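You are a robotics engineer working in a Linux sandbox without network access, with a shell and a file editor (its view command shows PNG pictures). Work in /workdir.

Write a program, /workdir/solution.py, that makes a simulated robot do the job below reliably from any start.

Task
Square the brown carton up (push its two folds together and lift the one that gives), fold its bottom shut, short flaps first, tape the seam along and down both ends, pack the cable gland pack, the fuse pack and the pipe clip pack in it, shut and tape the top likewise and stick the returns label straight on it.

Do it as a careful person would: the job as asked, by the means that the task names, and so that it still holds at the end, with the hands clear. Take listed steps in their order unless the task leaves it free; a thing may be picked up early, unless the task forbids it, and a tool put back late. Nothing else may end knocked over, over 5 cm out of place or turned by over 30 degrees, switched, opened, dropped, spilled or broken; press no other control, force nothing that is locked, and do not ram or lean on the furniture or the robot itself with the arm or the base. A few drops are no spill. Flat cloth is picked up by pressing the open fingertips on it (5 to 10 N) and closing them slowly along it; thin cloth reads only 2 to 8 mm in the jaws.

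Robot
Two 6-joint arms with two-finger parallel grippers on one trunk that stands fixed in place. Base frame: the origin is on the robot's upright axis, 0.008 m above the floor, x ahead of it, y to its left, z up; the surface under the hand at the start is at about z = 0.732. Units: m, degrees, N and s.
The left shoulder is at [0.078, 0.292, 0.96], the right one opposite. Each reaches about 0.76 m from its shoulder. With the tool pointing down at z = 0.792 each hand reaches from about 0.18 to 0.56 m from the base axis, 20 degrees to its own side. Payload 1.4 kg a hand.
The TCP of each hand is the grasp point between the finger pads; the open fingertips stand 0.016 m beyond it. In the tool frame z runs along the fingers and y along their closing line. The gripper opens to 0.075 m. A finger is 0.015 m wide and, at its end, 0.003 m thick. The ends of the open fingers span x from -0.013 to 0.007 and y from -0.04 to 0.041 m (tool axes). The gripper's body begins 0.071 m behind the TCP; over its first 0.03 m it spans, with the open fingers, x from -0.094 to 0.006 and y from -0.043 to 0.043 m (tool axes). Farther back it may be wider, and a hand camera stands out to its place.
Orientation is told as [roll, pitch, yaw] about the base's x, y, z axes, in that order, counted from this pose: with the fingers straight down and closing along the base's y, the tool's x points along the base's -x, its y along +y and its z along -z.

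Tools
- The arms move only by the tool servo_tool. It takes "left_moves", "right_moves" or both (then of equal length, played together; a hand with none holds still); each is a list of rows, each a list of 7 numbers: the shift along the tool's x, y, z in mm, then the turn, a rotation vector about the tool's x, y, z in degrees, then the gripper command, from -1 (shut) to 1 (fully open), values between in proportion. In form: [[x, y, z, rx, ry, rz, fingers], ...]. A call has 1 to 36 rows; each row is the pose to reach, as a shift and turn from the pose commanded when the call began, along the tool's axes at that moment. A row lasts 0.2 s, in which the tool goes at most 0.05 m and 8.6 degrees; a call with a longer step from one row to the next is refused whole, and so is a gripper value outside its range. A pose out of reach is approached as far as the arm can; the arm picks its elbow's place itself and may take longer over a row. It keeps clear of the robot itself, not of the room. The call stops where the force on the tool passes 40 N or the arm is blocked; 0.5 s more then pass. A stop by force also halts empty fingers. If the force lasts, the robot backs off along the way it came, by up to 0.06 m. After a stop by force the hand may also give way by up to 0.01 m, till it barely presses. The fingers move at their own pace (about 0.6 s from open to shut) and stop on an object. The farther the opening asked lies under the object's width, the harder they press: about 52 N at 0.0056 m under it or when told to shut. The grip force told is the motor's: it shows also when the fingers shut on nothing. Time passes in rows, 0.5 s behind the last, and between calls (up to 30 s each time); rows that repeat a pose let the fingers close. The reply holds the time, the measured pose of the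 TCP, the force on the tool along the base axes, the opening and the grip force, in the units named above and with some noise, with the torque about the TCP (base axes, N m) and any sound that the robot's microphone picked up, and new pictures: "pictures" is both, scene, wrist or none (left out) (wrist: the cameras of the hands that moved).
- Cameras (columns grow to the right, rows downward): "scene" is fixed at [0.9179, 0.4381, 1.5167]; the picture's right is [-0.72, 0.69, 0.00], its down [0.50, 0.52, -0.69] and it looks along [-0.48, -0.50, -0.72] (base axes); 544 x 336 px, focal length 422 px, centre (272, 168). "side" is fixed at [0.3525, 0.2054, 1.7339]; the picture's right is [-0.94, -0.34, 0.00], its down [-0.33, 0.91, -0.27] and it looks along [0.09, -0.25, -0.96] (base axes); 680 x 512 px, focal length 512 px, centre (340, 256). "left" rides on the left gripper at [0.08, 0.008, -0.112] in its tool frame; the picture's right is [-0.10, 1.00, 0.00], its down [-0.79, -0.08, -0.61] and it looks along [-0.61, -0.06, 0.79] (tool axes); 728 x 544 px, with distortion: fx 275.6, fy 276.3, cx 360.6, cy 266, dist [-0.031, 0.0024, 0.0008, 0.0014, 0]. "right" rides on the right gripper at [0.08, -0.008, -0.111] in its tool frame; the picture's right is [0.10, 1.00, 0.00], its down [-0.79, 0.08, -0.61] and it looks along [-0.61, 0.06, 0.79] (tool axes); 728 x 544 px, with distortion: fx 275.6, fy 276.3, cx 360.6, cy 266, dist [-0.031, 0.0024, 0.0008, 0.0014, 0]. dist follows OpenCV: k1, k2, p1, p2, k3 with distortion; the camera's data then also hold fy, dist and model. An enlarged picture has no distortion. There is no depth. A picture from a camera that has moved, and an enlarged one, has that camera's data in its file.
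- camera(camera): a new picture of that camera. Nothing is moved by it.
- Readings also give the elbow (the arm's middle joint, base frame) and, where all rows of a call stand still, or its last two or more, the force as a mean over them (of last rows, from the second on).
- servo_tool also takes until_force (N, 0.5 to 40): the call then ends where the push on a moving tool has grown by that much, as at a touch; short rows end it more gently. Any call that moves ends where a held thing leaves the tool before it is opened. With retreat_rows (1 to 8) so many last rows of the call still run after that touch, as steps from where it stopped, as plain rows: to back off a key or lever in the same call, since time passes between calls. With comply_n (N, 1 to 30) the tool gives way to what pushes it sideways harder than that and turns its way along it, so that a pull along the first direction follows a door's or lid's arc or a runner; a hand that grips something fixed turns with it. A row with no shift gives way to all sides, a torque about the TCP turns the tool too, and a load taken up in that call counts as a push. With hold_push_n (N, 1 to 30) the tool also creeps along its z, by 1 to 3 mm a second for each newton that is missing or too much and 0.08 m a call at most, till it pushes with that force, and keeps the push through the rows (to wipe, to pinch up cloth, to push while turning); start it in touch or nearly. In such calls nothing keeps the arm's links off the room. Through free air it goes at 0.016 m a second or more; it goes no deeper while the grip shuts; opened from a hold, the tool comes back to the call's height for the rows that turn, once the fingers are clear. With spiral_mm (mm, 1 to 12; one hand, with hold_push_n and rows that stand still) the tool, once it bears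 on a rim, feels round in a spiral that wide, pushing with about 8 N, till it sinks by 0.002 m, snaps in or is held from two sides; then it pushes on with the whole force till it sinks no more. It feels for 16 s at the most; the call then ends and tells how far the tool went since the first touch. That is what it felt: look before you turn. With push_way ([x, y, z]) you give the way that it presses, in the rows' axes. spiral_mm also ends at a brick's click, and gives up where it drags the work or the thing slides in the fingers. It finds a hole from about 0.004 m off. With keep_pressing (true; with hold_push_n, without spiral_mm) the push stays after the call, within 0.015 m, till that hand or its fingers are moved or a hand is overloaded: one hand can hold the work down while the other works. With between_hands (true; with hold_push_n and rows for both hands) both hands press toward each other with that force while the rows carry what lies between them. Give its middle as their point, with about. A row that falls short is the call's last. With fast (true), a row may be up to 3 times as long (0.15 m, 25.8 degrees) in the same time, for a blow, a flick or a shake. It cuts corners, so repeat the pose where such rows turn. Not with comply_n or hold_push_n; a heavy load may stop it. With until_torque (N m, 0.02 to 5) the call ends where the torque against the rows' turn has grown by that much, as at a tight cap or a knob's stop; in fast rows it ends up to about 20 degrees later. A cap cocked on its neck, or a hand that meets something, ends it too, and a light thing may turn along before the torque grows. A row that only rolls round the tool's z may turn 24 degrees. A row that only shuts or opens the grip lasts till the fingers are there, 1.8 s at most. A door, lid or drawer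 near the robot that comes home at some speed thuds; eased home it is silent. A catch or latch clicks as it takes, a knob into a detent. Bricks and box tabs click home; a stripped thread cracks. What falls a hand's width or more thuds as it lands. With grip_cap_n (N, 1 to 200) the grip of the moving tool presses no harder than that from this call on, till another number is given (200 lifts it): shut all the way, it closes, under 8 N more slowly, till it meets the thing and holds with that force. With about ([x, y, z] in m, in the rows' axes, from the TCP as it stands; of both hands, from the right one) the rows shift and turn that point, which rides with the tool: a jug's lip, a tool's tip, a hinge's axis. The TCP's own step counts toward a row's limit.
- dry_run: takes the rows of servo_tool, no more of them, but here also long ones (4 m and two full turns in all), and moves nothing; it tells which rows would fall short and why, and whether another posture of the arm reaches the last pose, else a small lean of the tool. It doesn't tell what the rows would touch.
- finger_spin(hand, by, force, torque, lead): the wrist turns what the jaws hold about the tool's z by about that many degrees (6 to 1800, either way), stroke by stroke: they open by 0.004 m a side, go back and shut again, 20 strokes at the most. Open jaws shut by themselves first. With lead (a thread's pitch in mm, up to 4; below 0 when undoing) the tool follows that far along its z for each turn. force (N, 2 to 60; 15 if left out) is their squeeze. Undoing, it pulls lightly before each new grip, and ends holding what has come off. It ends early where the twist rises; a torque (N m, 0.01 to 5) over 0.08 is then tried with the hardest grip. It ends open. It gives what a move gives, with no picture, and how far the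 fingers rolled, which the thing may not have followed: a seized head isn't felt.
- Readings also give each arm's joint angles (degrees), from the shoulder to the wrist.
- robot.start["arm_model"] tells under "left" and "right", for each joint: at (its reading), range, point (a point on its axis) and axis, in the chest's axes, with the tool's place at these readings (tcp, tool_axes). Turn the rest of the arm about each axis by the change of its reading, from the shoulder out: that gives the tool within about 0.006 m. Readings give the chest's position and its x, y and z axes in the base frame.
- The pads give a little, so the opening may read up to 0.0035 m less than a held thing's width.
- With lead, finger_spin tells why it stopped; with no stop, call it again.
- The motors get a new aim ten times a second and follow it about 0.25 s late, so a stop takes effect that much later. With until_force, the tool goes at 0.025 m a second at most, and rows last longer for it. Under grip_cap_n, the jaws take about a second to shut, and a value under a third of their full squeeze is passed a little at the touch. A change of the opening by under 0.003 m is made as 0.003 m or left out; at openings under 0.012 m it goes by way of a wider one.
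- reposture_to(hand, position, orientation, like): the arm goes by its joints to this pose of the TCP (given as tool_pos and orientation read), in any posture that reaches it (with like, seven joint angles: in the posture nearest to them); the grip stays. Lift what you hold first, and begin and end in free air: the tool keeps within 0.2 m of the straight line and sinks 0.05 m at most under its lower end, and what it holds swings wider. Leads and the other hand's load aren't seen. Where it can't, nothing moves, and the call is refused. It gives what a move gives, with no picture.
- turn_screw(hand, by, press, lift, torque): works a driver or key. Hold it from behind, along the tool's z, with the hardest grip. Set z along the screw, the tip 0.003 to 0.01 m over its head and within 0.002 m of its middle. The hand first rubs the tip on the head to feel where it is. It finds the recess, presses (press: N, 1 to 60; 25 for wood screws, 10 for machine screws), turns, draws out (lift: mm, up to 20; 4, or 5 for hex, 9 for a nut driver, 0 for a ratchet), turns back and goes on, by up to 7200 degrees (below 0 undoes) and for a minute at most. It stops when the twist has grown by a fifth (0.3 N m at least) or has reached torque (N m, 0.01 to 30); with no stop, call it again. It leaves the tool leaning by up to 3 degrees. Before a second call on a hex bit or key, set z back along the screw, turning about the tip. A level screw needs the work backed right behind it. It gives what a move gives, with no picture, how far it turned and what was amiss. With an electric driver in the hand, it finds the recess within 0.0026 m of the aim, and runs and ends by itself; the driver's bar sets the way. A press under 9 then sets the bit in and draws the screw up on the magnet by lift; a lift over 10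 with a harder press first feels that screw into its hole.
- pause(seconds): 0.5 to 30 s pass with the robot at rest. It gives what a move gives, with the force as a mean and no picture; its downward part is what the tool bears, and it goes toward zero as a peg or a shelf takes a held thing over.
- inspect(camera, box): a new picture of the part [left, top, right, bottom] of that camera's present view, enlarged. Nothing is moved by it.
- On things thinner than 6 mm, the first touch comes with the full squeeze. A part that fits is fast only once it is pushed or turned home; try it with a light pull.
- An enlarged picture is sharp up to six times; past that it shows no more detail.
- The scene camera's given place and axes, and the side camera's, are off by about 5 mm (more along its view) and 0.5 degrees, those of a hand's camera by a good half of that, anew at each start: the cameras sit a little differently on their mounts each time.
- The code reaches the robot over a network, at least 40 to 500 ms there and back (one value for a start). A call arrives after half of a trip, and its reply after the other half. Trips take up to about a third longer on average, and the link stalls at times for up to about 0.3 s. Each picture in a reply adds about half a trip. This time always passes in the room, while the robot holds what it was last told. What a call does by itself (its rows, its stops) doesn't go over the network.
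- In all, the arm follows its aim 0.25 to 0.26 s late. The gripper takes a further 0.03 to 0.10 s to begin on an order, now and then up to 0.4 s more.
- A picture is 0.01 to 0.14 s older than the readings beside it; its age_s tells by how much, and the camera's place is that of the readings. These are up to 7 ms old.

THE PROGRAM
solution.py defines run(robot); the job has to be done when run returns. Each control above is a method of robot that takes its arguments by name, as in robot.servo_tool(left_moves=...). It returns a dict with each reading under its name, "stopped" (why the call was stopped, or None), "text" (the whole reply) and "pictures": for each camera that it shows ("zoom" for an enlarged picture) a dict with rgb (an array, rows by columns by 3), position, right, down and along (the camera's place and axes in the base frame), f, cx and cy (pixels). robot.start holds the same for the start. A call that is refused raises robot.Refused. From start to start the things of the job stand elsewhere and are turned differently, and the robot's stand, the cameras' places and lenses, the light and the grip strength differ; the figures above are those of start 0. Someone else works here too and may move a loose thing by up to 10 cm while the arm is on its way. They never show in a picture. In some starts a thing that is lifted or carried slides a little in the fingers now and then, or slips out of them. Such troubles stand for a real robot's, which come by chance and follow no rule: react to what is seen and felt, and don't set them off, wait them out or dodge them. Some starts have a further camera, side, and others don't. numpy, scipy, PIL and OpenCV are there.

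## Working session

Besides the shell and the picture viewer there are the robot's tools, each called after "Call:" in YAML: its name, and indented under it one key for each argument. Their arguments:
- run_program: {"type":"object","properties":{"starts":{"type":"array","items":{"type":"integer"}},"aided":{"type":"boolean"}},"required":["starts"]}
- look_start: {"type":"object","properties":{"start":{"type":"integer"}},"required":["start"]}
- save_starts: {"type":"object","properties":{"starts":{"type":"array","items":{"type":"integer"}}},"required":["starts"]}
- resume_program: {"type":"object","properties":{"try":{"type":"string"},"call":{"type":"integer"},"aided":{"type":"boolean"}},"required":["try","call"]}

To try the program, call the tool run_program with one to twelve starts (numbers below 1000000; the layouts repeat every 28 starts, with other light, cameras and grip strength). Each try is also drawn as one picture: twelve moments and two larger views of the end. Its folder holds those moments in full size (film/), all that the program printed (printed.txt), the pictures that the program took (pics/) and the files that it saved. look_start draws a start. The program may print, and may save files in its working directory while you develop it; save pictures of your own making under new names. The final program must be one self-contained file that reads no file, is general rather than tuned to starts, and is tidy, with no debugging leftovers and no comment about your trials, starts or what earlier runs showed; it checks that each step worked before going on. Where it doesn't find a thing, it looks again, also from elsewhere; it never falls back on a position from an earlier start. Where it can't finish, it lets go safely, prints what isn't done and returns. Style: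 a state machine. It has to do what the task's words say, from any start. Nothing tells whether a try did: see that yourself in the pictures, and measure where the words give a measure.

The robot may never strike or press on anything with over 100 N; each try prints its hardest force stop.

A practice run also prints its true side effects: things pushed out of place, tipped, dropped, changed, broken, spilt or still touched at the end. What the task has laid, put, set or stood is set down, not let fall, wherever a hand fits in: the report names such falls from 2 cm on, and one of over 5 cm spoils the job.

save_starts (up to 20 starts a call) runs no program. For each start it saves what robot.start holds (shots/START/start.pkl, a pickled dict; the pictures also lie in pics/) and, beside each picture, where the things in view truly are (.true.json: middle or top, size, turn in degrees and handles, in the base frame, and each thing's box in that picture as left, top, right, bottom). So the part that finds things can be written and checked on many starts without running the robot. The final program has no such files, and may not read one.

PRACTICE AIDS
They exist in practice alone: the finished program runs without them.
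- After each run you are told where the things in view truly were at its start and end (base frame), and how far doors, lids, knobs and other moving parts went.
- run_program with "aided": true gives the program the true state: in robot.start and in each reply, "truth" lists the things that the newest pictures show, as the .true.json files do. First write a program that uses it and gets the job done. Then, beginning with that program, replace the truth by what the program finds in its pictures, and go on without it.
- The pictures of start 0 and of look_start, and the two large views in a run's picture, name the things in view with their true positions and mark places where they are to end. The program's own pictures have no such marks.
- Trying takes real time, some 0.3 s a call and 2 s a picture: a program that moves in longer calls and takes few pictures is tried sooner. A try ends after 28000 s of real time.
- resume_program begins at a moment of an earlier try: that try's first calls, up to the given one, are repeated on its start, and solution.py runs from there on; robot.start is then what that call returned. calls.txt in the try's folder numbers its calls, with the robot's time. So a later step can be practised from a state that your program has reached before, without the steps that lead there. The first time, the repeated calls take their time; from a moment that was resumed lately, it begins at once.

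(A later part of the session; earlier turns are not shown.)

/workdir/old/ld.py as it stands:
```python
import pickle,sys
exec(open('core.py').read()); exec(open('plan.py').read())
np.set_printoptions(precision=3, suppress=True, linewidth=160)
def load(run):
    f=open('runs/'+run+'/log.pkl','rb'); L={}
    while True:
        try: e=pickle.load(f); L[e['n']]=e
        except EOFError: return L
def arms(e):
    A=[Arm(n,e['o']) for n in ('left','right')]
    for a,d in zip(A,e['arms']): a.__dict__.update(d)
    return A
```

```bash
cd /workdir && cat dev.py && cat drystub.py && tail -30 t2.py
```

```text
# ================================================================ development harness (not part of the final program)
import pickle, io, time, traceback
np.set_printoptions(precision=3, suppress=True, linewidth=160)
_G = globals(); _print = print; _log = _pk = None
def print(*a): _print(*a, file=_log, flush=True)
def fmt(v, k=1): return ','.join(f'{x * k:.0f}' for x in v)
def leeway(sign, T):
    q, slack = ik(sign, T); return np.minimum(np.minimum(q - JOINT_LOW, JOINT_HIGH - q).min(-1), slack * 1000)
class D: n = 0; truth = {}; fresh = {}; job = None; o = None; pics = 0; t0 = time.time(); views = []
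class Counted:
    def __init__(s, r): s.r = r; s.start = r.start; s.Refused = r.Refused
    def __getattr__(s, name):
        def call(**kw):
            D.n += 1
            return getattr(s.r, name)(**kw)
        return call
class Pk(pickle.Pickler):
    def persistent_id(s, o):
        if isinstance(o, Counted): return 'robot'
        if isinstance(o, type) and _G.get(o.__name__) is o: return o.__name__
def dumps(o):
    f = io.BytesIO(); Pk(f).dump(o); return f.getvalue()
def loads(b, robot=None):
    u = pickle.Unpickler(io.BytesIO(b)); u.persistent_load = lambda n: robot if n == 'robot' else _G[n]; return u.load()
def _vget(v):
    d = dict(v.__dict__, colours={}); d['rgb'] = cv2.imencode('.jpg', (v.rgb / v.gains).clip(0, 255).round().astype('u1'), [1, 97, 7, 0x111111])[1]; d['hidden'] = cv2.imencode('.png', v.hidden)[1]; return d
def _vset(v, d):
    v.__dict__.update(d); v.rgb = cv2.imdecode(d['rgb'], 1).astype('f4') * v.gains; v.hidden = cv2.imdecode(d['hidden'], 0)
View.__getstate__, View.__setstate__ = _vget, _vset
def patch(cls):
    def deco(f):
        old = getattr(cls, f.__name__); setattr(cls, f.__name__, lambda s, *a, **k: f(old, s, *a, **k)); return _G.get(f.__name__)
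    return deco
def record(kind, **k): pickle.dump((kind, D.n, dumps(dict(k, truth=D.truth, fresh=list(D.fresh)))), _pk); _pk.flush()
def carton_text():
    c = D.fresh.get('brown carton')
    d = {''.join(w[0] for w in n.split()[2:]): t['now'] for n, t in D.fresh.items() if 'now' in t}
    w = d.get('lw', d.get('rw', 180 - d.get('bw', 999)))
    return 'wall %.0f ' % w + ' '.join(f'{k}={v:.0f}' for k, v in sorted(d.items()) if k[-1] == 'f' and abs(v) > 1.5) + (' @%s y%.0f t%.0f' % (fmt(np.add(c['centre'], D.fresh.get('brown carton back wall', c)['centre']), 500), c['yaw'], c['tilt']) if c else '')
def arm_text(a): return f"{a.name[0]} {fmt(app(a.T, a.contact), 1000)} e {fmt(a.error(), 1000)} F {fmt(a.push())} g {a.gap * 1000:.0f}"
def hooks():
    @patch(Body)
    def take(old, s, o):
        D.fresh = {t['name']: t for t in o.get('truth') or []}; D.truth.update(D.fresh); D.o = o
        if o.get('stopped'): print('!STOP', D.n, o['stopped'][:150])
        for k in o:
            if 'out of reach' in k: print('!SHORT', D.n, k[:5], str(o[k])[-90:])
        h = re.findall('heard: (.*)', o.get('text', ''))
        if h and h != ['rip']: print('!SOUND', D.n, h)
        return old(s, o) if 'left_tool_pos' in o else o
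    @patch(Body)
    def play(old, s, rows, options):
        for arm in rows[0]:
            T = np.array([r[arm][0] for r in rows]); T = T[leeway(arm.sign, T).argmin()]
            if leeway(arm.sign, T) < 0.01: print('!reach', D.n + 1, arm.name, ik(arm.sign, T)[0].round(0))
        r = old(s, rows, options)
        who = [f for f in traceback.extract_stack() if f.name not in ('play', '<lambda>', 'move', 'go')][-1]
        print(' ', D.n, who.name, ' | '.join(arm_text(a) for a in rows[0]), '#', carton_text(), 'rip' * ('rip' in s.heard))
        record('move', arms=s.arms); return r
    @patch(Eyes)
    def view(old, s, camera, box=None):
        v = old(s, camera, box); v.n = D.n; record('view', view=v, camera=camera, arms=s.body.arms); return v
    @patch(Carton)
    def find(old, s, views, loose):
        r = old(s, views, loose); print('~', D.n, 'carton', r, len(views), 'share %.2f' % D.share, fmt(s.B[:3, 3], 1000), 'y%.1f c%.0f' % (heading(s.B[:, 0]), s.corner), fmt(s.upper), '#', carton_text()); record('fit', views=[v.n for v in views], pieces=carton_pieces(s.B, s.upper, s.lower, s.corner)); return r
    @patch(Thing)
    def find(old, s, views, *a):
        r = old(s, views, *a)
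        if s.T is not None: record('fit', views=[v.n for v in views], pieces=[app(s.T, p) for p in s.pieces])
        if len(views) < 9: t = D.truth.get(s.name.replace('tape', 'blue tape').replace('carton', 'brown carton')); print('~', D.n, s.name, r, len(views), 'share %.2f' % D.share, r and (fmt(s.T[:2, 3], 1000), round(heading(s.T[:, 0]))), t and (fmt(t['centre'], 1000), t['yaw']))
        return r
    @patch(Thing)
    def find_hold(old, s, view, tool, held):
        r = old(s, view, tool, held); views = [view]; t = D.fresh.get(s.name.replace('tape', 'blue tape'))
        if r is not None: record('fit', views=[v.n for v in views], pieces=[app(tool @ inv(r), p) for p in s.pieces]); d = inv(held) @ r
        print('~', D.n, 'hold', r is not None and (fmt(d[:3, 3], 1000), fmt(rotvec(d[:3, :3])), fmt(app(tool @ inv(r), s.middle), 1000)), t and (fmt(t['centre'], 1000), t['tilt'])); return r
    def fit2(*a, fit=fit):
        r = fit(*a); D.share = r[1]; return r
    _G['fit'] = fit2
    @patch(Job)
    def enter(old, s, state):
        record('state', job=s, state=state.__name__); print('=', D.n, state.__name__, '%.0fs' % (time.time() - D.t0), carton_text())
        if state.__name__ in UNTIL and D.n > (RESUME or {'n': 0})['n']:
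            UNTIL.remove(state.__name__)
            if state.__name__ not in UNTIL: return None
        try: return old(s, state)
        except Setback as e:
            print('!SETBACK', D.n, e, [f.name + ':%d' % f.lineno for f in traceback.extract_tb(e.__traceback__) if f.name not in ('enter', '<lambda>')]); raise
def upgrade(room):
    room.packs.sort(key=lambda p: -p.size[2])
    things = lambda r: [r.flat, r.gun, r.label, r.leaflet] + r.packs
    for old, new in zip(things(room), things(Room())): old.__dict__ = {**new.__dict__, **{k: v for k, v in old.__dict__.items() if k in ('T', 'held', 'holder')}}
    return room
def run(robot):
    global _log, _pk
    _log, _pk = open('log.txt', 'w'), open('log.pkl', 'wb'); hooks(); robot = Counted(robot)
    if RESUME:
        e = loads(RESUME['state'], robot); job, state, D.n, D.truth = e['job'], RESUME.get('as') or e['state'], RESUME['n'], e['truth']; upgrade(job.room); job.carton and job.carton.__dict__.setdefault('others', [])
    else: job, state = Job(robot), 'survey'
    job.__dict__.setdefault('lost', None); job.setbacks = Counter(); job.__dict__.setdefault('done', {'pack the ' + p.name for p in job.__dict__.get('packed', [])}); job.body.__dict__.setdefault('trail', [dict.fromkeys(job.body.arms)]); D.job = job; job.body.take(robot.start)
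    try: job.run(getattr(job, state))
    except Setback: pass
    except Exception: print('!CRASH', traceback.format_exc())
    print('= end', D.n, '%.0fs' % (time.time() - D.t0), carton_text())
@patch(Looking)
def put_aside(old,s,pack,c): OUT.append('aside'+pack.name[0]+'2'*bool(s.carton)); return old(s,pack,c)
@patch(Looking)
def slide(old,s,arms,*a): OUT.append('slide%d'%len(arms)); return old(s,arms,*a)

Labelling.shows_white=lambda *a:False; Thing.refine=lambda s,v,z,g:(1,place(g,z))
class _V:
    def read(s,c,p): return np.ones(p.shape[:-1]),np.ones(p.shape[:-1],bool)
Eyes.view=lambda *a,**k:_V()

@patch(Squaring)
def lift_by_flap(old,s):
    p=plan_stand(s.left,stand_path(s.carton,s.work),90,s.room.around()); OUT.append('st%d:%.1f'%(s.carton.lower==SHUT,p.cost)); return old(s)

if os.environ.get('J'):
    @patch(Squaring)
    def stand(old,s):
        if s.carton.B[2,2]>0.5:
            r=np.random.default_rng(int(1e4*s.room.flat.T[0,3])+len(OUT)); a=r.integers(8)*45; t=r.choice([-8,0,8]); d=float(os.environ['J'])
            s.carton.B=shifted(s.carton.B,d*rot(Z,a)@X)@pose(R=rot(Z,t)); OUT.clear(); OUT.append('(%s y%.0f)'%(fmt(s.carton.B[:2,3],1000),heading(s.carton.B[:,0])))
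        return old(s)
import os; os.environ['OMP_NUM_THREADS']='1'
exec(open('ld.py').read())
def one(run):
    out=[]; L=open('runs/%s/log.txt'%run).read(); ms=re.findall(r'\n  (\d+) lead.*\n(?:  \d+ lead.*\n)+(!?)',L)
    if not ms: return []
    recs={n:b for k,n,b in mk.records(run) if k=='move'}
    for n,bad in ms:
        l,r=loads(recs[int(n)+2])['arms']; d=unit(app(r.T,TIP)-app(l.T,TIP))
        ang=lambda a,v:'%.0f/%.0f'%(np.degrees(np.arctan2(*(v@a.T[:3,:3])[[0,2]])),np.degrees(np.arctan2(*(v@a.T[:3,:3])[[1,2]])))
        out.append('%s@%s l %s r %s %s'%(run[:3]+'_'+run[-2:],n,ang(l,d),ang(r,-d),'SLIP'*bool(bad)))
    return out
import multiprocessing as mp
with mp.Pool(4) as p: print('; '.join(sum(p.map(one,[r.split('/')[1] for r in sorted(glob.glob('runs/110_*')+glob.glob('runs/10[0-4]_*')+glob.glob('runs/09[3-9]_*')) if os.path.exists(r+'/log.pkl')]),[])))
for run,b in pickle.load(open('meas.pkl','rb')).items():
    room,views=loads(b); e=room.edge; room.find_edge(views); print(run[-2:],fmt((inv(e)@room.edge)[:2,3],1000),round(apart(e,room.edge)[1]),end='; ')
```

```bash
cd /workdir && cat core.py
```

```text
import re
from collections import Counter, namedtuple
from contextlib import suppress
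from copy import copy
from itertools import cycle

import cv2
import numpy as np
from scipy.optimize import least_squares
from scipy.spatial.distance import cdist
from scipy.spatial.transform import Rotation

X, Y, Z = np.eye(3)
DOWN = np.diag([-1.0, 1.0, -1.0])


class Setback(Exception):
    """A step did not come out as it should."""


# ---------------------------------------------------------------- geometry

def unit(v):
    v = np.asarray(v, float)
    return v / np.linalg.norm(v)


def cross(a, b):
    a, b = np.asarray(a, float), np.asarray(b, float)
    return a[..., [1, 2, 0]] * b[..., [2, 0, 1]] - a[..., [2, 0, 1]] * b[..., [1, 2, 0]]


def sin(deg):
    return np.sin(np.radians(deg))


def cos(deg):
    return np.cos(np.radians(deg))


def wrap(deg, period=360):
    return (deg + period / 2) % period - period / 2


def heading(v):
    return np.degrees(np.arctan2(v[1], v[0]))


def rot(axis, deg):
    x, y, z = unit(axis)
    K = np.array([[0, -z, y], [z, 0, -x], [-y, x, 0]])
    return np.eye(3) + sin(deg) * K + (1 - cos(deg)) * K @ K


def rotvec(R):
    return Rotation.from_matrix(R).as_rotvec(degrees=True)


def rpy(roll, pitch, yaw):
    return rot(Z, yaw) @ rot(Y, pitch) @ rot(X, roll) @ DOWN


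def aim(z, x=None, y=None):
    """Axes whose z is given and whose x (or y) lies as near as it can to the one given."""
    z = unit(z)
    x = unit(cross(cross(z, x) if y is None else y, z))
    return np.column_stack([x, cross(z, x), z])


def pose(p=(0, 0, 0), R=None):
    T = np.eye(4)
    T[:3, 3] = p
    if R is not None:
        T[:3, :3] = R
    return T


def inv(T):
    return pose(-T[:3, :3].T @ T[:3, 3], T[:3, :3].T)


def app(T, p):
    return np.asarray(p, float) @ T[:3, :3].T + T[:3, 3]


def shifted(T, d):
    return pose(T[:3, 3] + d, T[:3, :3])


def turned(T, point, axis, deg):
    R = rot(axis, deg)
    return pose(point - R @ point, R) @ T


def apart(A, B):
    """Distance and angle between two poses."""
    c = (np.trace(A[:3, :3].T @ B[:3, :3]) - 1) / 2
    return np.linalg.norm(A[:3, 3] - B[:3, 3]), np.degrees(np.arccos(np.clip(c, -1, 1)))


def blend(A, B, t):
    w = rotvec(A[:3, :3].T @ B[:3, :3])
    R = A[:3, :3] @ Rotation.from_rotvec(w * t, degrees=True).as_matrix()
    return pose(A[:3, 3] * (1 - t) + B[:3, 3] * t, R)


# ---------------------------------------------------------------- the arms

JOINT_LOW = np.array([-148, -88, 2, -88, 2, -118.0])
JOINT_HIGH = np.array([173, 118, 175, 88, 178, 118.0])
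STIFFNESS = np.array([80, 80, 80, 10, 10, 10.0])        # N m per radian
DEAD_BAND = np.array([0.1, 0.6, 0.5, 0.6, 0.4, 0.3])    # degrees by which friction holds a joint back
MOST_TRIM = np.array([2, 2, 2, 7, 7, 7])
UPPER_ARM, FOREARM, WRIST_LINK, ELBOW_OFFSET = 0.264, 0.2522, 0.074, np.radians(13.76)
WRIST = np.array([-0.0441, 0, -0.1664])                 # in tool axes
TIP = np.array([0, 0, 0.016])
OPEN = 0.075


def dot(a, b):
    return (a * b).sum(-1)


def ik(sign, T):
    """Joint angles of the left (+1) or right (-1) arm for tool poses, and the reach left over."""
    x, z = T[..., :3, 0], T[..., :3, 2]
    W = T[..., :3, 3] + T[..., :3, :3] @ WRIST - [0.06, 0.3 * sign, 0.96]
    az = np.arctan2(W[..., 1], W[..., 0])
    out = np.multiply.outer(np.cos(az), X) + np.multiply.outer(np.sin(az), Y)
    phi = np.arctan2(dot(z, out), z[..., 2]) % (2 * np.pi)
    r = dot(W, out) - 0.02 - WRIST_LINK * np.sin(phi)
    h = W[..., 2] - WRIST_LINK * np.cos(phi)
    span = np.hypot(r, h)
    bend = np.arccos(np.clip((span ** 2 - UPPER_ARM ** 2 - FOREARM ** 2) / (2 * UPPER_ARM * FOREARM), -1, 1))
    q2 = np.arctan2(r, h) - np.arctan2(FOREARM * np.sin(bend), UPPER_ARM + FOREARM * np.cos(bend))
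    q3 = bend + ELBOW_OFFSET
    q5 = np.pi / 2 + sign * np.arcsin(np.clip(cross(out, z)[..., 2], -1, 1))
    a5 = -np.cos(phi)[..., None] * out + np.multiply.outer(np.sin(phi), Z)
    q6 = sign * np.arctan2(dot(cross(a5, x), z), -dot(a5, x))
    return np.degrees(np.stack([-sign * az, q2, q3, phi - q2 - q3, q5, q6], -1)), UPPER_ARM + FOREARM - span


def fk(sign, q):
    """Tool poses for joint angles, with a point on and the direction of each joint's axis."""
    q = np.moveaxis(np.radians(q), -1, 0)[..., None]
    out = np.cos(q[0]) * X - sign * np.sin(q[0]) * Y
    side = cross(Z, out)

    def lean(a):
        return np.sin(a) * out + np.cos(a) * Z

    base = np.array([0.06, 0.3 * sign, 0.96]) + 0 * out
    shoulder = base + 0.02 * out
    elbow = shoulder + UPPER_ARM * lean(q[1])
    cuff = elbow + FOREARM * lean(q[1] + q[2] - ELBOW_OFFSET)
    phi = q[1] + q[2] + q[3]
    wrist = cuff + WRIST_LINK * lean(phi)
    a5 = lean(phi - np.pi / 2)
    z = np.sin(q[4]) * lean(phi) - sign * np.cos(q[4]) * side
    x = sign * np.sin(q[5]) * cross(z, a5) - np.cos(q[5]) * a5
    T = np.zeros(x.shape[:-1] + (4, 4))
    T[..., :3, :] = np.stack([x, cross(z, x), z, wrist - WRIST[0] * x - WRIST[2] * z], -1)
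    T[..., 3, 3] = 1
    return (T, np.stack([base, shoulder, elbow, cuff, wrist, wrist], -2),
            np.stack([0 * out - sign * Z, side, side, side, sign * a5, -sign * z], -2))


# Balls (x, y, z, radius; millimetres, tool axes) that enclose one finger and the rest of the hand.
FINGER_BALLS = np.array([(1, 1, 12, 5), (-3, 2, 0, 8), (-3, 4, -16, 9), (-18, 4, -18, 9), (-6, 10, -34, 12),
                         (-30, 10, -36, 12), (-8, 13, -55, 14), (-33, 13, -55, 14), (-58, 13, -55, 14),
                         (-83, 13, -60, 14)]) / 1000
HAND_BALLS = np.array([(x, y, -75, 18) for x in (-9, -44, -79) for y in (-30, 0, 30)]
                      + [(-44, 0, z, 34) for z in (-105, -135, -165, -190)]
                      + [(x, 0, -122, 10) for x in (0, 20, 40, 60)] + [(87, 0, -122, 17), (-83, 0, -100, 20)]) / 1000


class Block:
    """An oriented box that the arms keep clear of."""

    def __init__(self, T, size, middle=(0, 0, 0)):
        self.T, self.half = T @ pose(middle), np.asarray(size, float) / 2

    def distance(self, points):
        d = np.abs((points - self.T[:3, 3]) @ self.T[:3, :3]) - self.half
        return np.linalg.norm(np.maximum(d, 0), axis=-1) + np.minimum(d.max(-1), 0)


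class Balls:
    """Balls (x, y, z, radius) that an arm keeps clear of."""

    def __init__(self, balls):
        self.balls = balls

    def distance(self, points):
        parts = np.array_split(points.reshape(-1, 3), 1 + points.size // 15000)
        return np.concatenate([(cdist(part, self.balls[:, :3]) - self.balls[:, 3]).min(1) for part in parts]).reshape(points.shape[:-1])


TRUNK = [Block(pose((0.0, 0, 0.78)), (0.33, 0.86, 0.18)), Block(pose((-0.03, 0, 1.3)), (0.08, 0.08, 1.0)),
         Block(pose((0.06, 0.3, 0.9)), (0.13, 0.13, 0.2)), Block(pose((0.06, -0.3, 0.9)), (0.13, 0.13, 0.2))]


class Way:
    """A waypoint: where the tool is to be, the force it is to exert there and its opening."""

    def __init__(self, T, force=(0, 0, 0), gap=None):
        self.T, self.force, self.gap = T, np.asarray(force, float), gap


class Arm:
    """One soft arm. Its joints and its foot lie a little off what is told of them, and commands lead
    the wanted pose by what load and friction take away."""

    def __init__(self, name, reply):
        self.name, self.sign = name, 1 if name == 'left' else -1
        self.offset, self.shift = np.zeros(6), np.zeros(3)
        self.read(reply)
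        self.order = self.gap
        self.carry()
        self.halted()

    def read(self, reply):
        self.told = pose(reply[self.name + '_tool_pos'], rpy(*reply[self.name + '_orientation']))
        self.T = self.truly(self.told)
        self.q = ik(self.sign, self.T)[0]
        self.gap = reply[self.name + '_finger_gap']

    def truly(self, told):
        return shifted(fk(self.sign, ik(self.sign, told)[0] + self.offset)[0], self.shift)

    def as_told(self, T):
        return fk(self.sign, ik(self.sign, shifted(T, -self.shift))[0] - self.offset)[0]

    def calibrate(self, offset, shift):
        goal, self.offset, self.shift = self.as_told(self.goal), offset, shift
        self.T, self.goal = self.truly(self.told), self.truly(goal)
        self.q = ik(self.sign, self.T)[0]

    def leeway(self, T):
        """How far poses are inside the arm's limits, in degrees or millimetres of reach."""
        q, slack = ik(self.sign, T)
        return np.minimum(np.minimum(q - self.offset - JOINT_LOW, JOINT_HIGH + self.offset - q).min(-1), slack * 1000)

    def halted(self):
        self.command, self.goal = self.told, self.T
        self.force, self.lead, self.trim = np.zeros(3), np.zeros(6), np.zeros(6)

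    def carry(self, weight=0.0, middle=TIP, contact=TIP, balls=()):
        """Tells the arm what it holds: its weight, middle, working point and shape, in tool axes."""
        self.weight, self.middle, self.contact, self.load = weight, middle, contact, np.reshape(balls, (-1, 4))

    def balls(self, q, gap=None):
        """The balls that enclose the arm and its load at these joint angles."""
        finger = FINGER_BALLS + [0, (self.gap if gap is None else gap) / 2, 0, 0]
        local = np.vstack([finger, finger * [1, -1, 1, 1], HAND_BALLS, self.load])
        T, joints, axes = fk(self.sign, q)
        hand = np.swapaxes(T[..., :3, :3] @ local[:, :3].T, -1, -2) + T[..., None, :3, 3]
        elbow, cuff, wrist = joints[..., 2, :], joints[..., 3, :], joints[..., 4, :]
        crook = elbow + 0.24 * cross(cuff - elbow, axes[..., 2, :])
        links = [wrist + d * self.sign * axes[..., 4, :] for d in (0.035, 0.065)]
        links += [cuff + t * (crook - cuff) for t in np.linspace(0, 1, 6)] + [elbow]
        middles = np.concatenate([hand, np.stack(links, -2)], -2)
        radii = np.concatenate([local[:, 3], [0.046, 0.046, 0.046, 0.048, 0.052, 0.06, 0.068, 0.068, 0.06]])
        return np.concatenate([middles, np.broadcast_to(radii[:, None], middles.shape[:-1] + (1,))], -1)

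    def clearance(self, q, obstacles, gap=None):
        balls = self.balls(q, gap)
        return np.min([(o.distance(balls[..., :3]) - balls[..., 3]).min(-1) for o in obstacles], 0)

    def route(self, T, obstacles, other, gap, margin=0.025):
        """Poses that lead the arm to T past the obstacles and the other arm when joined in joint space, or None.
        The robot itself judges its arms as they are commanded."""
        obstacles, judged = obstacles + [Balls(other.balls(other.q))], TRUNK + [Balls(other.balls(ik(other.sign, other.command)[0]))]

        def clearance(q):
            return np.minimum(self.clearance(q, obstacles, gap), self.clearance(q - self.offset, judged, gap))

        ends = np.array([ik(self.sign, self.goal)[0], ik(self.sign, T)[0]])
        room = np.minimum(clearance(ends) - 0.003, margin)

        def free(a, b):
            q = np.linspace(a, b, int(np.abs(b - a).max() / 2.5) + 2)
            need = np.minimum((room + 0.0006 * np.abs(q[:, None] - ends).max(-1)).min(1), margin)
            return (clearance(q) >= need).all()

        if free(*ends):
            return [T]
        rng = np.random.default_rng(0)
        trees, weight = ([[ends[0]]], [[ends[1]]]), np.array([1, 1, 0.8, 0.5, 0.4, 0.2])
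        for i in range(1500):
            spread = (8 + i / 15) / np.sqrt(weight)
            q = np.clip(rng.normal(ends[0] + rng.random() * (ends[1] - ends[0]), spread), JOINT_LOW + 8, JOINT_HIGH - 8)
            if q[2] < 25 or np.abs(ik(self.sign, fk(self.sign, q)[0])[0] - q).max() > 1 or not free(q, q):
                continue
            joined = []
            for tree in trees:
                near = sorted(tree, key=lambda path: np.linalg.norm((path[-1] - q) * weight))[:3]
                path = next((path for path in near if free(path[-1], q)), None)
                if path is not None:
                    tree.append(path + [q])
                    joined.append(path)
            if len(joined) == 2:
                path, at, poses = joined[0] + [q] + joined[1][::-1], 0, []
                while at < len(path) - 1:
                    at = next(k for k in range(len(path) - 1, at, -1) if k == at + 1 or free(path[at], path[k]))
                    poses.append(fk(self.sign, path[at])[0])
                return poses
        return None

    def levers(self, q, point):
        """Motion of a point of the tool per radian of each joint."""
        T, points, axes = fk(self.sign, q)
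        return cross(axes, (T[..., :3, :] @ [*point, 1])[..., None, :] - points)

    def pressing(self, poses, force):
        """Where the tool is commanded to when its fingertips exert a force in these poses."""
        q = ik(self.sign, poses)[0]
        return fk(self.sign, q + np.degrees(self.levers(q, TIP) @ force / STIFFNESS))[0]

    def step(self, T, force):
        """Moves the goal on to T and returns the command that brings the tool there."""
        q = ik(self.sign, T)[0]
        change = q - ik(self.sign, self.goal)[0]
        self.lead = np.clip(self.lead + change / 0.4, -1, 1)
        self.trim = self.trim * np.exp(-np.abs(change).max() / 25)
        self.goal, self.force = T, force
        torque = self.levers(q, self.contact) @ force + self.levers(q, self.middle) @ (self.weight * Z)
        return self.as_told(fk(self.sign, q + np.degrees(torque / STIFFNESS) + self.lead * DEAD_BAND + self.trim)[0])

    def error(self):
        """Where the contact point is, less where it is meant to be."""
        return app(self.T, self.contact) - app(self.goal, self.contact)

    def correct(self, blocked=()):
        """Works the remaining error into the next command, except along blocked directions."""
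        goal = shifted(self.goal, sum((d * (d @ self.error()) for d in blocked), np.zeros(3)))
        miss = ik(self.sign, goal)[0] - self.q
        off = np.abs(miss) > 0.12
        self.trim = np.clip(self.trim + 0.8 * miss * off, -MOST_TRIM, MOST_TRIM)
        self.lead = np.where(off & (miss * self.lead < 0), 0.5 * np.sign(miss), self.lead)

    def resistance(self, direction):
        """The force that the contact point meets along a direction, reckoned from how far it lags."""
        levers = self.levers(self.q, self.contact)
        give = levers.T / STIFFNESS @ levers @ direction
        return self.force @ direction - give @ self.error() / (give @ give)

    def push(self):
        """The force that the contact point exerts, reckoned from how far the joints are bent."""
        torque = STIFFNESS * np.radians(ik(self.sign, self.command)[0] - ik(self.sign, self.told)[0])
        torque -= self.levers(self.q, self.middle) @ (self.weight * Z)
        trust = 1 / (STIFFNESS * (DEAD_BAND + 0.1))
        return np.linalg.lstsq(self.levers(self.q, self.contact) * trust[:, None], torque * trust, rcond=None)[0]


class Body:
    """Both arms."""

    def __init__(self, robot):
        self.robot, self.heard, self.trail = robot, '', []
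        self.left, self.right = self.arms = Arm('left', robot.start), Arm('right', robot.start)

    def take(self, reply):
        for arm in self.arms:
            arm.read(reply)
        self.heard += ' '.join(re.findall('heard: (.*)', reply['text']))
        return reply

    def move(self, left=None, right=None, speed=0.2, rest=0, by_joints=False, **options):
        """Leads the arms through waypoints together."""
        ways = {}
        for arm, way in ((self.left, left), (self.right, right)):
            if way is not None:
                ways[arm] = [w if isinstance(w, Way) else Way(w) for w in (way if isinstance(way, list) else [way])]
        rows = []
        for i in range(max(map(len, ways.values()))):
            legs = {arm: (Way(arm.goal, arm.force, arm.order), way[min(i, len(way) - 1)]) for arm, way in ways.items()}
            count = max(self.rows_for(arm, a.T, b.T, speed, by_joints) for arm, (a, b) in legs.items())
            self.trail.append({arm: None if by_joints else Way(arm.goal, gap=arm.order) for arm in ways})
            for t in np.arange(1, count + 1) / count:
                rows.append({})
                for arm, (a, b) in legs.items():
                    if by_joints:
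                        T = fk(arm.sign, (1 - t) * ik(arm.sign, a.T)[0] + t * ik(arm.sign, b.T)[0])[0]
                    else:
                        T = blend(a.T, b.T, t)
                    arm.order = a.gap if b.gap is None else b.gap if by_joints else (1 - t) * a.gap + t * b.gap
                    rows[-1][arm] = arm.step(T, (1 - t) * a.force + t * b.force), arm.order
        self.play(rows + rows[-1:] * rest, options)

    @staticmethod
    def rows_for(arm, A, B, speed, by_joints):
        length, angle = apart(A, B)
        if by_joints:
            angle = max(angle, np.abs(ik(arm.sign, A)[0] - ik(arm.sign, B)[0]).max())
        return max(1, int(np.ceil(max(length / (0.2 * speed), angle / min(8.3, 3 + 25 * speed)))))

    def play(self, rows, options):
        """Sends rows of commands. A stop makes both arms slack, so one that only holds still is told its command
        again. Something that slides out of a hand which carries nothing is no reason to stop."""
        moving, through, self.heard = list(rows[0]), True, ''
        while rows:
            batch, last = [], {arm: arm.command for arm in rows[0]}
            for row in rows:
                parts = max(self.rows_for(arm, last[arm], T, 0.24, False) for arm, (T, _) in row.items())
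                batch += [{arm: (blend(last[arm], T, (k + 1) / parts), gap) for arm, (T, gap) in row.items()}
                          for k in range(parts)]
                last = {arm: T for arm, (T, _) in row.items()}
            moves = {}
            for arm in last:
                steps = [(inv(arm.command) @ row[arm][0], row[arm][1]) for row in batch[:36]]
                moves[arm.name + '_moves'] = [
                    [*(1000 * D[:3, 3]).tolist(), *rotvec(D[:3, :3]).tolist(), min(1.0, float(2 * gap / OPEN - 1))]
                    for D, gap in steps]
                arm.command = batch[:36][-1][arm][0]
            reply = self.take(self.robot.servo_tool(**moves, **options))
            stop, rows = reply['stopped'], batch[36:]
            if stop:
                still = {arm: (arm.command, arm.order) for arm in self.arms if arm not in moving and through}
                for arm in self.arms:
                    arm.command = arm.told
                if 'left the tool' in stop and not any(arm.weight and arm.name + ' hand' in stop for arm in self.arms):
                    rows = [{**still, **row} for row in batch[int(re.search(r'\d+|$', stop).group() or 36):] or batch[-1:]]
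                else:
                    rows, through = [still] * bool(still), False
            elif 'would meet' in reply['text']:
                self.relax(moving)
                rows, through = [], False
        if not through:
            for arm in moving:
                arm.halted()
            raise Setback('an arm has met something')

    def clear(self, *arms):
        """Notes that these arms are in free air."""
        self.trail.append(dict.fromkeys(arms))

    def go(self, arm, way, **options):
        self.move(**{arm.name: way}, **options)

    def other(self, arm):
        return self.right if arm is self.left else self.left

    def travel(self, arm, T, obstacles, gap=None):
        """Takes an arm to T through free air."""
        poses = arm.route(T, obstacles, self.other(arm), max(arm.gap, gap or 0))
        if poses is None:
            raise Setback('no free way for the %s arm' % arm.name)
        self.go(arm, [Way(P, gap=gap) for P in poses], by_joints=True)

    def settle(self, *arms, within=0.002, blocked=(), tries=3):
        """Corrects the arms until their contact points are where they are meant to be. Returns whether they are."""
        for left in range(tries, -1, -1):
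            off = [arm for arm in arms if
                   np.linalg.norm(arm.error() - sum((d * (d @ arm.error()) for d in blocked), np.zeros(3))) > within]
            if not off or not left:
                return not off
            for arm in off:
                arm.correct(blocked)
            self.move(**{arm.name: Way(arm.goal, arm.force) for arm in off})

    def grip(self, arm, gap, cap=200):
        self.go(arm, Way(arm.goal, arm.force, gap), rest=7, grip_cap_n=cap)
        return arm.gap

    def wait(self, seconds):
        self.take(self.robot.pause(seconds=seconds))

    def relax(self, arms):
        """Commands arms to where they are, when it isn't known how much of a command they have taken."""
        for arm in arms:
            angles = Rotation.from_matrix(arm.told[:3, :3] @ DOWN).as_euler('xyz', degrees=True)
            with suppress(self.robot.Refused):
                self.robot.reposture_to(hand=arm.name, position=arm.told[:3, 3].tolist(), orientation=angles.tolist())
```

```bash
cd /workdir && cat step3.py job3.py && cat sub.py
```

```text
# ---------------------------------------------------------------- the tape gun

ON_WALL, ON_TOP = 0.1255, 0.064                             # the roller's axis in the carton's frame
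LEG, SEAM = (0.009, 0.025, 0.041), np.linspace(0.104, -0.101, 12)     # where it presses the tape on
RUBS = ((0, 0.002, 4.5), (0, 0.003, 5.5), (3, 0.002, 5.5), (-6, 0.002, 5.5), (9, 0, 7), (-12, 0, 7), (6, 0.005, 8))


def gun_hold(tilt, facing, back=0.0):
    return pose([-0.085 - back, -0.02, 0.02 + back / 10], aim(sin(tilt) * X - cos(tilt) * Z, y=-facing * Y))


WORKING_HOLD = gun_hold(20, 1)


def moving_holds():
    ways = [(tilt, roll, back) for tilt in range(-20, 61, 10) for roll in (-16, -8, 0, 8, 16) for back in (0, 0.04) if tilt > 40 or not back]
    held = np.array([gun_hold(tilt, -1, back) for tilt, _, back in ways])
    return Holds(np.array([turned(T, T[:3, 3], X, roll) for T, (_, roll, _) in zip(held, ways)]), held,
                 np.array([((tilt - 15) / 40) ** 2 + (roll / 10) ** 2 + 45 * back for tilt, roll, back in ways]))


def gun_at(B, x, z, pitch):
    """The gun with its roller at a place in the plane of the seam and its handle leading to the left."""
    return B @ at(x * X + z * Z, aim(-Y, x=cos(45 - pitch) * X - sin(45 - pitch) * Z), ROLLER)[0]


def plan_park(arm, room, work):
    """A plan to lay the gun beside the carton, turned so that the arm can take it in the working hold."""
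    spots = places(np.arange(0.26, 0.62, 0.02), np.arange(-0.68, -0.3, 0.02), range(10, 91, 10), room.z)
    around = room.around(room.gun) + [Block(work, (0.3, 0.2, 0.5))]
    outline = np.vstack([disc(0.055, (0, 0.009, 0.02)), ROLLER, HANDLE])
    inset = np.array([room.inset(app(T, [(0, 0, 0), ROLLER, (-0.1, -0.02, 0)])).min() for T in spots])
    cost = (np.exp((0.03 - spacing(spots, outline, around[1:])) / 0.02) + np.exp((0.03 - inset) / 0.015)
            + np.exp((-0.55 - app(inv(room.edge), spots[:, :3, 3])[:, 1]) / 0.02))
    cost = rate_holds(arm, spots @ WORKING_HOLD, around, GUN.gap, cost + np.exp((20 - arm.leeway(spots @ WORKING_HOLD)) / 8))
    best = np.argsort(cost)[:150]
    return plan_carry(arm, room.gun, moving_holds(), spots[best], around, cost[best])


def gun_balls(arm, gun, B, stations):
    """The balls of the arm with the gun at some stations of its run, and those of the arm alone."""
    poses = np.array([gun_at(B, *station) @ WORKING_HOLD for station in stations])
    balls = gun.burden(copy(arm), WORKING_HOLD).balls(ik(arm.sign, poses)[0], GUN.width)
    first, bare = 2 * len(FINGER_BALLS) + len(HAND_BALLS), balls.copy()
    bare[:, first:first + len(GUN.balls)] = bare[:, :1]
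    return np.reshape([balls, bare], (2, -1, 4))


def plan_steady(arms, gun, B, around):
    """A left fingertip holds the carton down while the roller presses on its left end. The nearer to the middle, the
    less the carton turns, but the robot also keeps the arms apart as they are commanded. Returns the pose and the force."""
    R, off = gripping(-Z, 51)
    spots = np.array([(x, y, 0.0525) for x in (-0.09, -0.07, -0.05, -0.03) for y in (0.03, 0.045, 0.06)])
    poses, cost = at(app(B, spots), R).reshape(-1, 4, 4), np.add.outer(2 * off, 25 * spots[:, 1] - 15 * spots[:, 0]).ravel()
    other = gun_balls(arms[1], gun, B, [(-0.133, 0.042, 5), (-ON_WALL, 0, 5)])
    for force, margin in ((17, 0.018), (13, 0.014), (11, 0.004)):
        with suppress(Setback):
            options = Options(arms[0], np.stack([poses, arms[0].pressing(poses, -force * Z)], 1),
                              [around + carton_blocks(B, SHUT), []], 0, cost, 1000)
            return options.best(other + [[[0, 0, 0, 0.004]], [[0, 0, 0, margin]]]).poses[0], force
    raise Setback('there is no room to hold the carton')


def plan_cut(arm, gun, B, around, other):
    """The gun is drawn on from the end of its run, to wherever there is room."""
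    ways = [(y, z, pitch) for y in (-1, -0.5, 0) for z in (0, 0.5) for pitch in (5, -10, -25)]
    poses = [[shifted(gun_at(B, -ON_WALL, 0, pitch), 0.135 * B[:3, :3] @ unit([-1, y, z])) @ gun.held] for y, z, pitch in ways]
    return Options(arm, poses, [around], arm.gap, np.array([z - y / 2 for y, z, _ in ways])).best(other.balls(other.q)[None])


def plan_return(arm, gun, home, around):
    steps = places((-0.028, -0.014, 0, 0.014), (-0.014, 0, 0.014), (-18, -9, 0, 9), 0)
    spots = home @ pose(gun.middle) @ steps @ pose(-gun.middle)
    cost = [np.dot(apart(T, pose()), [60, 0.08]) for T in steps] + np.exp((0.04 - spacing(spots, GUN.balls[:, :3], around[1:])) / 0.01)
    return plan_carry(arm, gun, moving_holds(), spots, around, cost)


class Taping(Folding):
    """Taping the seam of whichever end is up."""

    def turn_gun(self):
        """The wrist cannot take the gun in the working hold as it lies, so it is first laid down turned."""
        gun = self.room.gun
        self.park = self.fetch(self.right, gun, lambda: plan_park(self.right, self.room, self.work))
        self.home = gun.T if self.home is None else self.home
        self.put(self.right, gun, self.park)
        return self.fold_short_flaps

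    def take_gun(self):
        self.centre((1, 3))
        self.fetch(self.right, self.room.gun, lambda: (WORKING_HOLD, WORKING_HOLD, None))
        return self.cover

    def cover(self):
        """The left hand shuts both long flaps and stays on them."""
        body, arm, gun, B = self.body, self.left, self.room.gun, self.locate((1, 3))
        R = plan_cover(arm, B, self.room.around(), gun_balls(self.right, gun, B, [(SEAM[2], ON_TOP, -35)])[:1]).poses[0, :3, :3]
        body.travel(arm, shifted(covering(B, R, 45).T, 0.05 * Z), self.obstacles(), OPEN)
        if self.moved():
            return self.cover
        body.go(arm, covering(B, R, 40), speed=0.08)
        body.settle(arm, tries=1)
        force = 0
        for angle in (52, 60, 68, 76, 84, 90):
            body.go(arm, covering(B, R, angle, force + 2.5), speed=0.06, rest=1)
            force = min(20, arm.resistance(-Z))
        body.go(arm, covering(B, R, 90, 25), speed=0.06, rest=1)
        if not -0.035 < arm.error()[2] < 0.004:
            raise Setback('the long flaps do not shut')
        self.carton.upper = SHUT
        self.glimpse()
        return self.start_tape

    def roll(self, stations, pitch, force=0.0, toward=None):
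        """Leads the roller through stations (x, z) of the carton's frame, pressing toward a direction of that frame.
        If the left hand is on the carton it pushes against that. Returns whether tape was heard to come off the roll."""
        B, (left, right), heard = self.carton.B, self.body.arms, ''
        normals = [] if toward is None else [B[:3, :3] @ toward]
        push = force * sum(normals, 0 * Z)
        brace = Way(left.goal, [*(-0.6 * push[:2]), left.force[2]]) if left.force.any() else None
        for x, z in stations:
            right.correct(normals)
            self.body.move(brace, Way(gun_at(B, x, z, pitch) @ self.room.gun.held, push), speed=0.03)
            heard += self.body.heard
            if right.gap < 0.01:
                self.check_hold(right, self.room.gun)
            if np.linalg.norm(right.error()) > 0.025:
                raise Setback('the roller is off the seam')
        return 'rip' in heard

    def stick(self, stations, pitch, toward):
        """Rolls the tape on. Where none comes off the roll, the gun is swung a little to either side and pressed harder."""
        gun, missed, ahead = self.room.gun, 0, unit(np.subtract(stations[1], stations[0]))

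        def swing(station, angle):
            eased = self.roll([station], pitch, 0, toward)
            gun.held = gun.held @ pose(R=rot(Y, angle))
            gun.burden(self.right, gun.held)
            return self.roll([station], pitch, 0, toward) or eased

        for station in stations:
            for angle, lead, force in RUBS:
                if angle and swing(station, angle) or self.roll([station + lead * ahead], pitch, force, toward):
                    missed = 0
                    break
            else:
                missed += 1
            if missed > 1:
                raise Setback('the tape does not stick')

    def start_tape(self):
        """Tapes up the right end and as far along the seam as the left hand leaves room."""
        self.body.travel(self.right, gun_at(self.carton.B, 0.16, 0, -35) @ self.room.gun.held, self.obstacles())
        self.check_hold(self.right, self.room.gun)
        self.roll([(0.14, 0), (0.134, 0)], -35)
        self.stick([(ON_WALL, z) for z in LEG], -35, -X)
        self.roll([(ON_WALL, 0.043)], -35, 3, -X)
        self.roll([(ON_WALL, 0.05)], -35, 1.5, -X)
        self.roll([(0.128, 0.06), (0.127, 0.069), (0.118, 0.072), (0.102, 0.069)], -35)
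        self.stick([(x, ON_TOP) for x in SEAM[:3]], -35, -Z)
        self.withdraw(self.left)
        return self.finish_tape

    def finish_tape(self):
        """Tapes the rest of the seam and down the left end, and draws the gun away until the tape parts."""
        body, (left, right), gun, B = self.body, self.body.arms, self.room.gun, self.locate()
        self.stick([(x, ON_TOP) for x in SEAM[3:]], -18, -Z)
        self.roll([(-0.103, ON_TOP)], -18, 3, -Z)
        self.roll([(-0.108, ON_TOP)], -18, 1.5, -Z)
        self.roll([(-0.114, 0.07)], -12)
        self.roll([(-0.126, 0.069)], -4)
        self.roll([(-0.133, 0.06), (-0.133, 0.042)], 5)
        steady, force = plan_steady(body.arms, gun, B, self.room.around())
        body.travel(left, backed(steady, 0.03), self.obstacles(), 0)
        body.go(left, [steady, Way(steady, -force / 2 * Z), Way(steady, -force * Z)], speed=0.04)
        self.stick([(-ON_WALL, z) for z in LEG[::-1]], 5, X)
        self.roll([(-ON_WALL, 0), (-0.15, 0)], 5)
        body.go(right, plan_cut(right, gun, B, self.obstacles(), left).poses[-1], speed=0.04)
        if 'snap' not in body.heard:
            raise Setback('the tape has not parted')
        self.done.add('tape the ' + self.carton.upper_end())
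        return self.park_gun

    def park_gun(self):
        if self.room.gun.held is not None:
            self.withdraw(self.left)
            self.put(self.right, self.room.gun, self.park)
        return self.return_gun if self.carton.upper_end() == 'top' else self.turn_over

    def return_gun(self):
        gun = self.room.gun
        self.put(self.right, gun, self.fetch(self.right, gun, lambda: plan_return(self.right, gun, self.home, self.obstacles(gun))))
        distance, angle = apart(*(T @ pose(gun.middle) for T in (gun.T, self.home)))
        if distance > 0.04 or angle > 25:
            return self.return_gun
        self.done.add('put the tape gun back')
        return self.take_label
import re
def sub(f,*pairs):
    s=open(f).read()
    for a,b in zip(pairs[::2],pairs[1::2]):
        assert s.count(a)>=1,(f,a); s=s.replace(a,b)
    open(f,'w').write(s)
def put(f,code):
    """replace (or append) the functions/methods given in code"""
    s=open(f).read(); ind=re.match(r'\n*( *)',code).group(1)
    for part in re.split(r'\n+(?=%s(?:def|class) )'%ind,code.strip('\n')):
        head=re.match(r' *(?:def|class) \w+',part).group()
        m=re.search(r'^%s\b.*?(?=\n+ {0,%d}\S|\n*\Z)'%(re.escape(head),len(ind)),s,re.M|re.S)
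        s=s[:m.start()]+part+s[m.end():] if m else s.rstrip('\n')+('\n\n' if ind else '\n\n\n')+part+'\n'
    open(f,'w').write(s)
```

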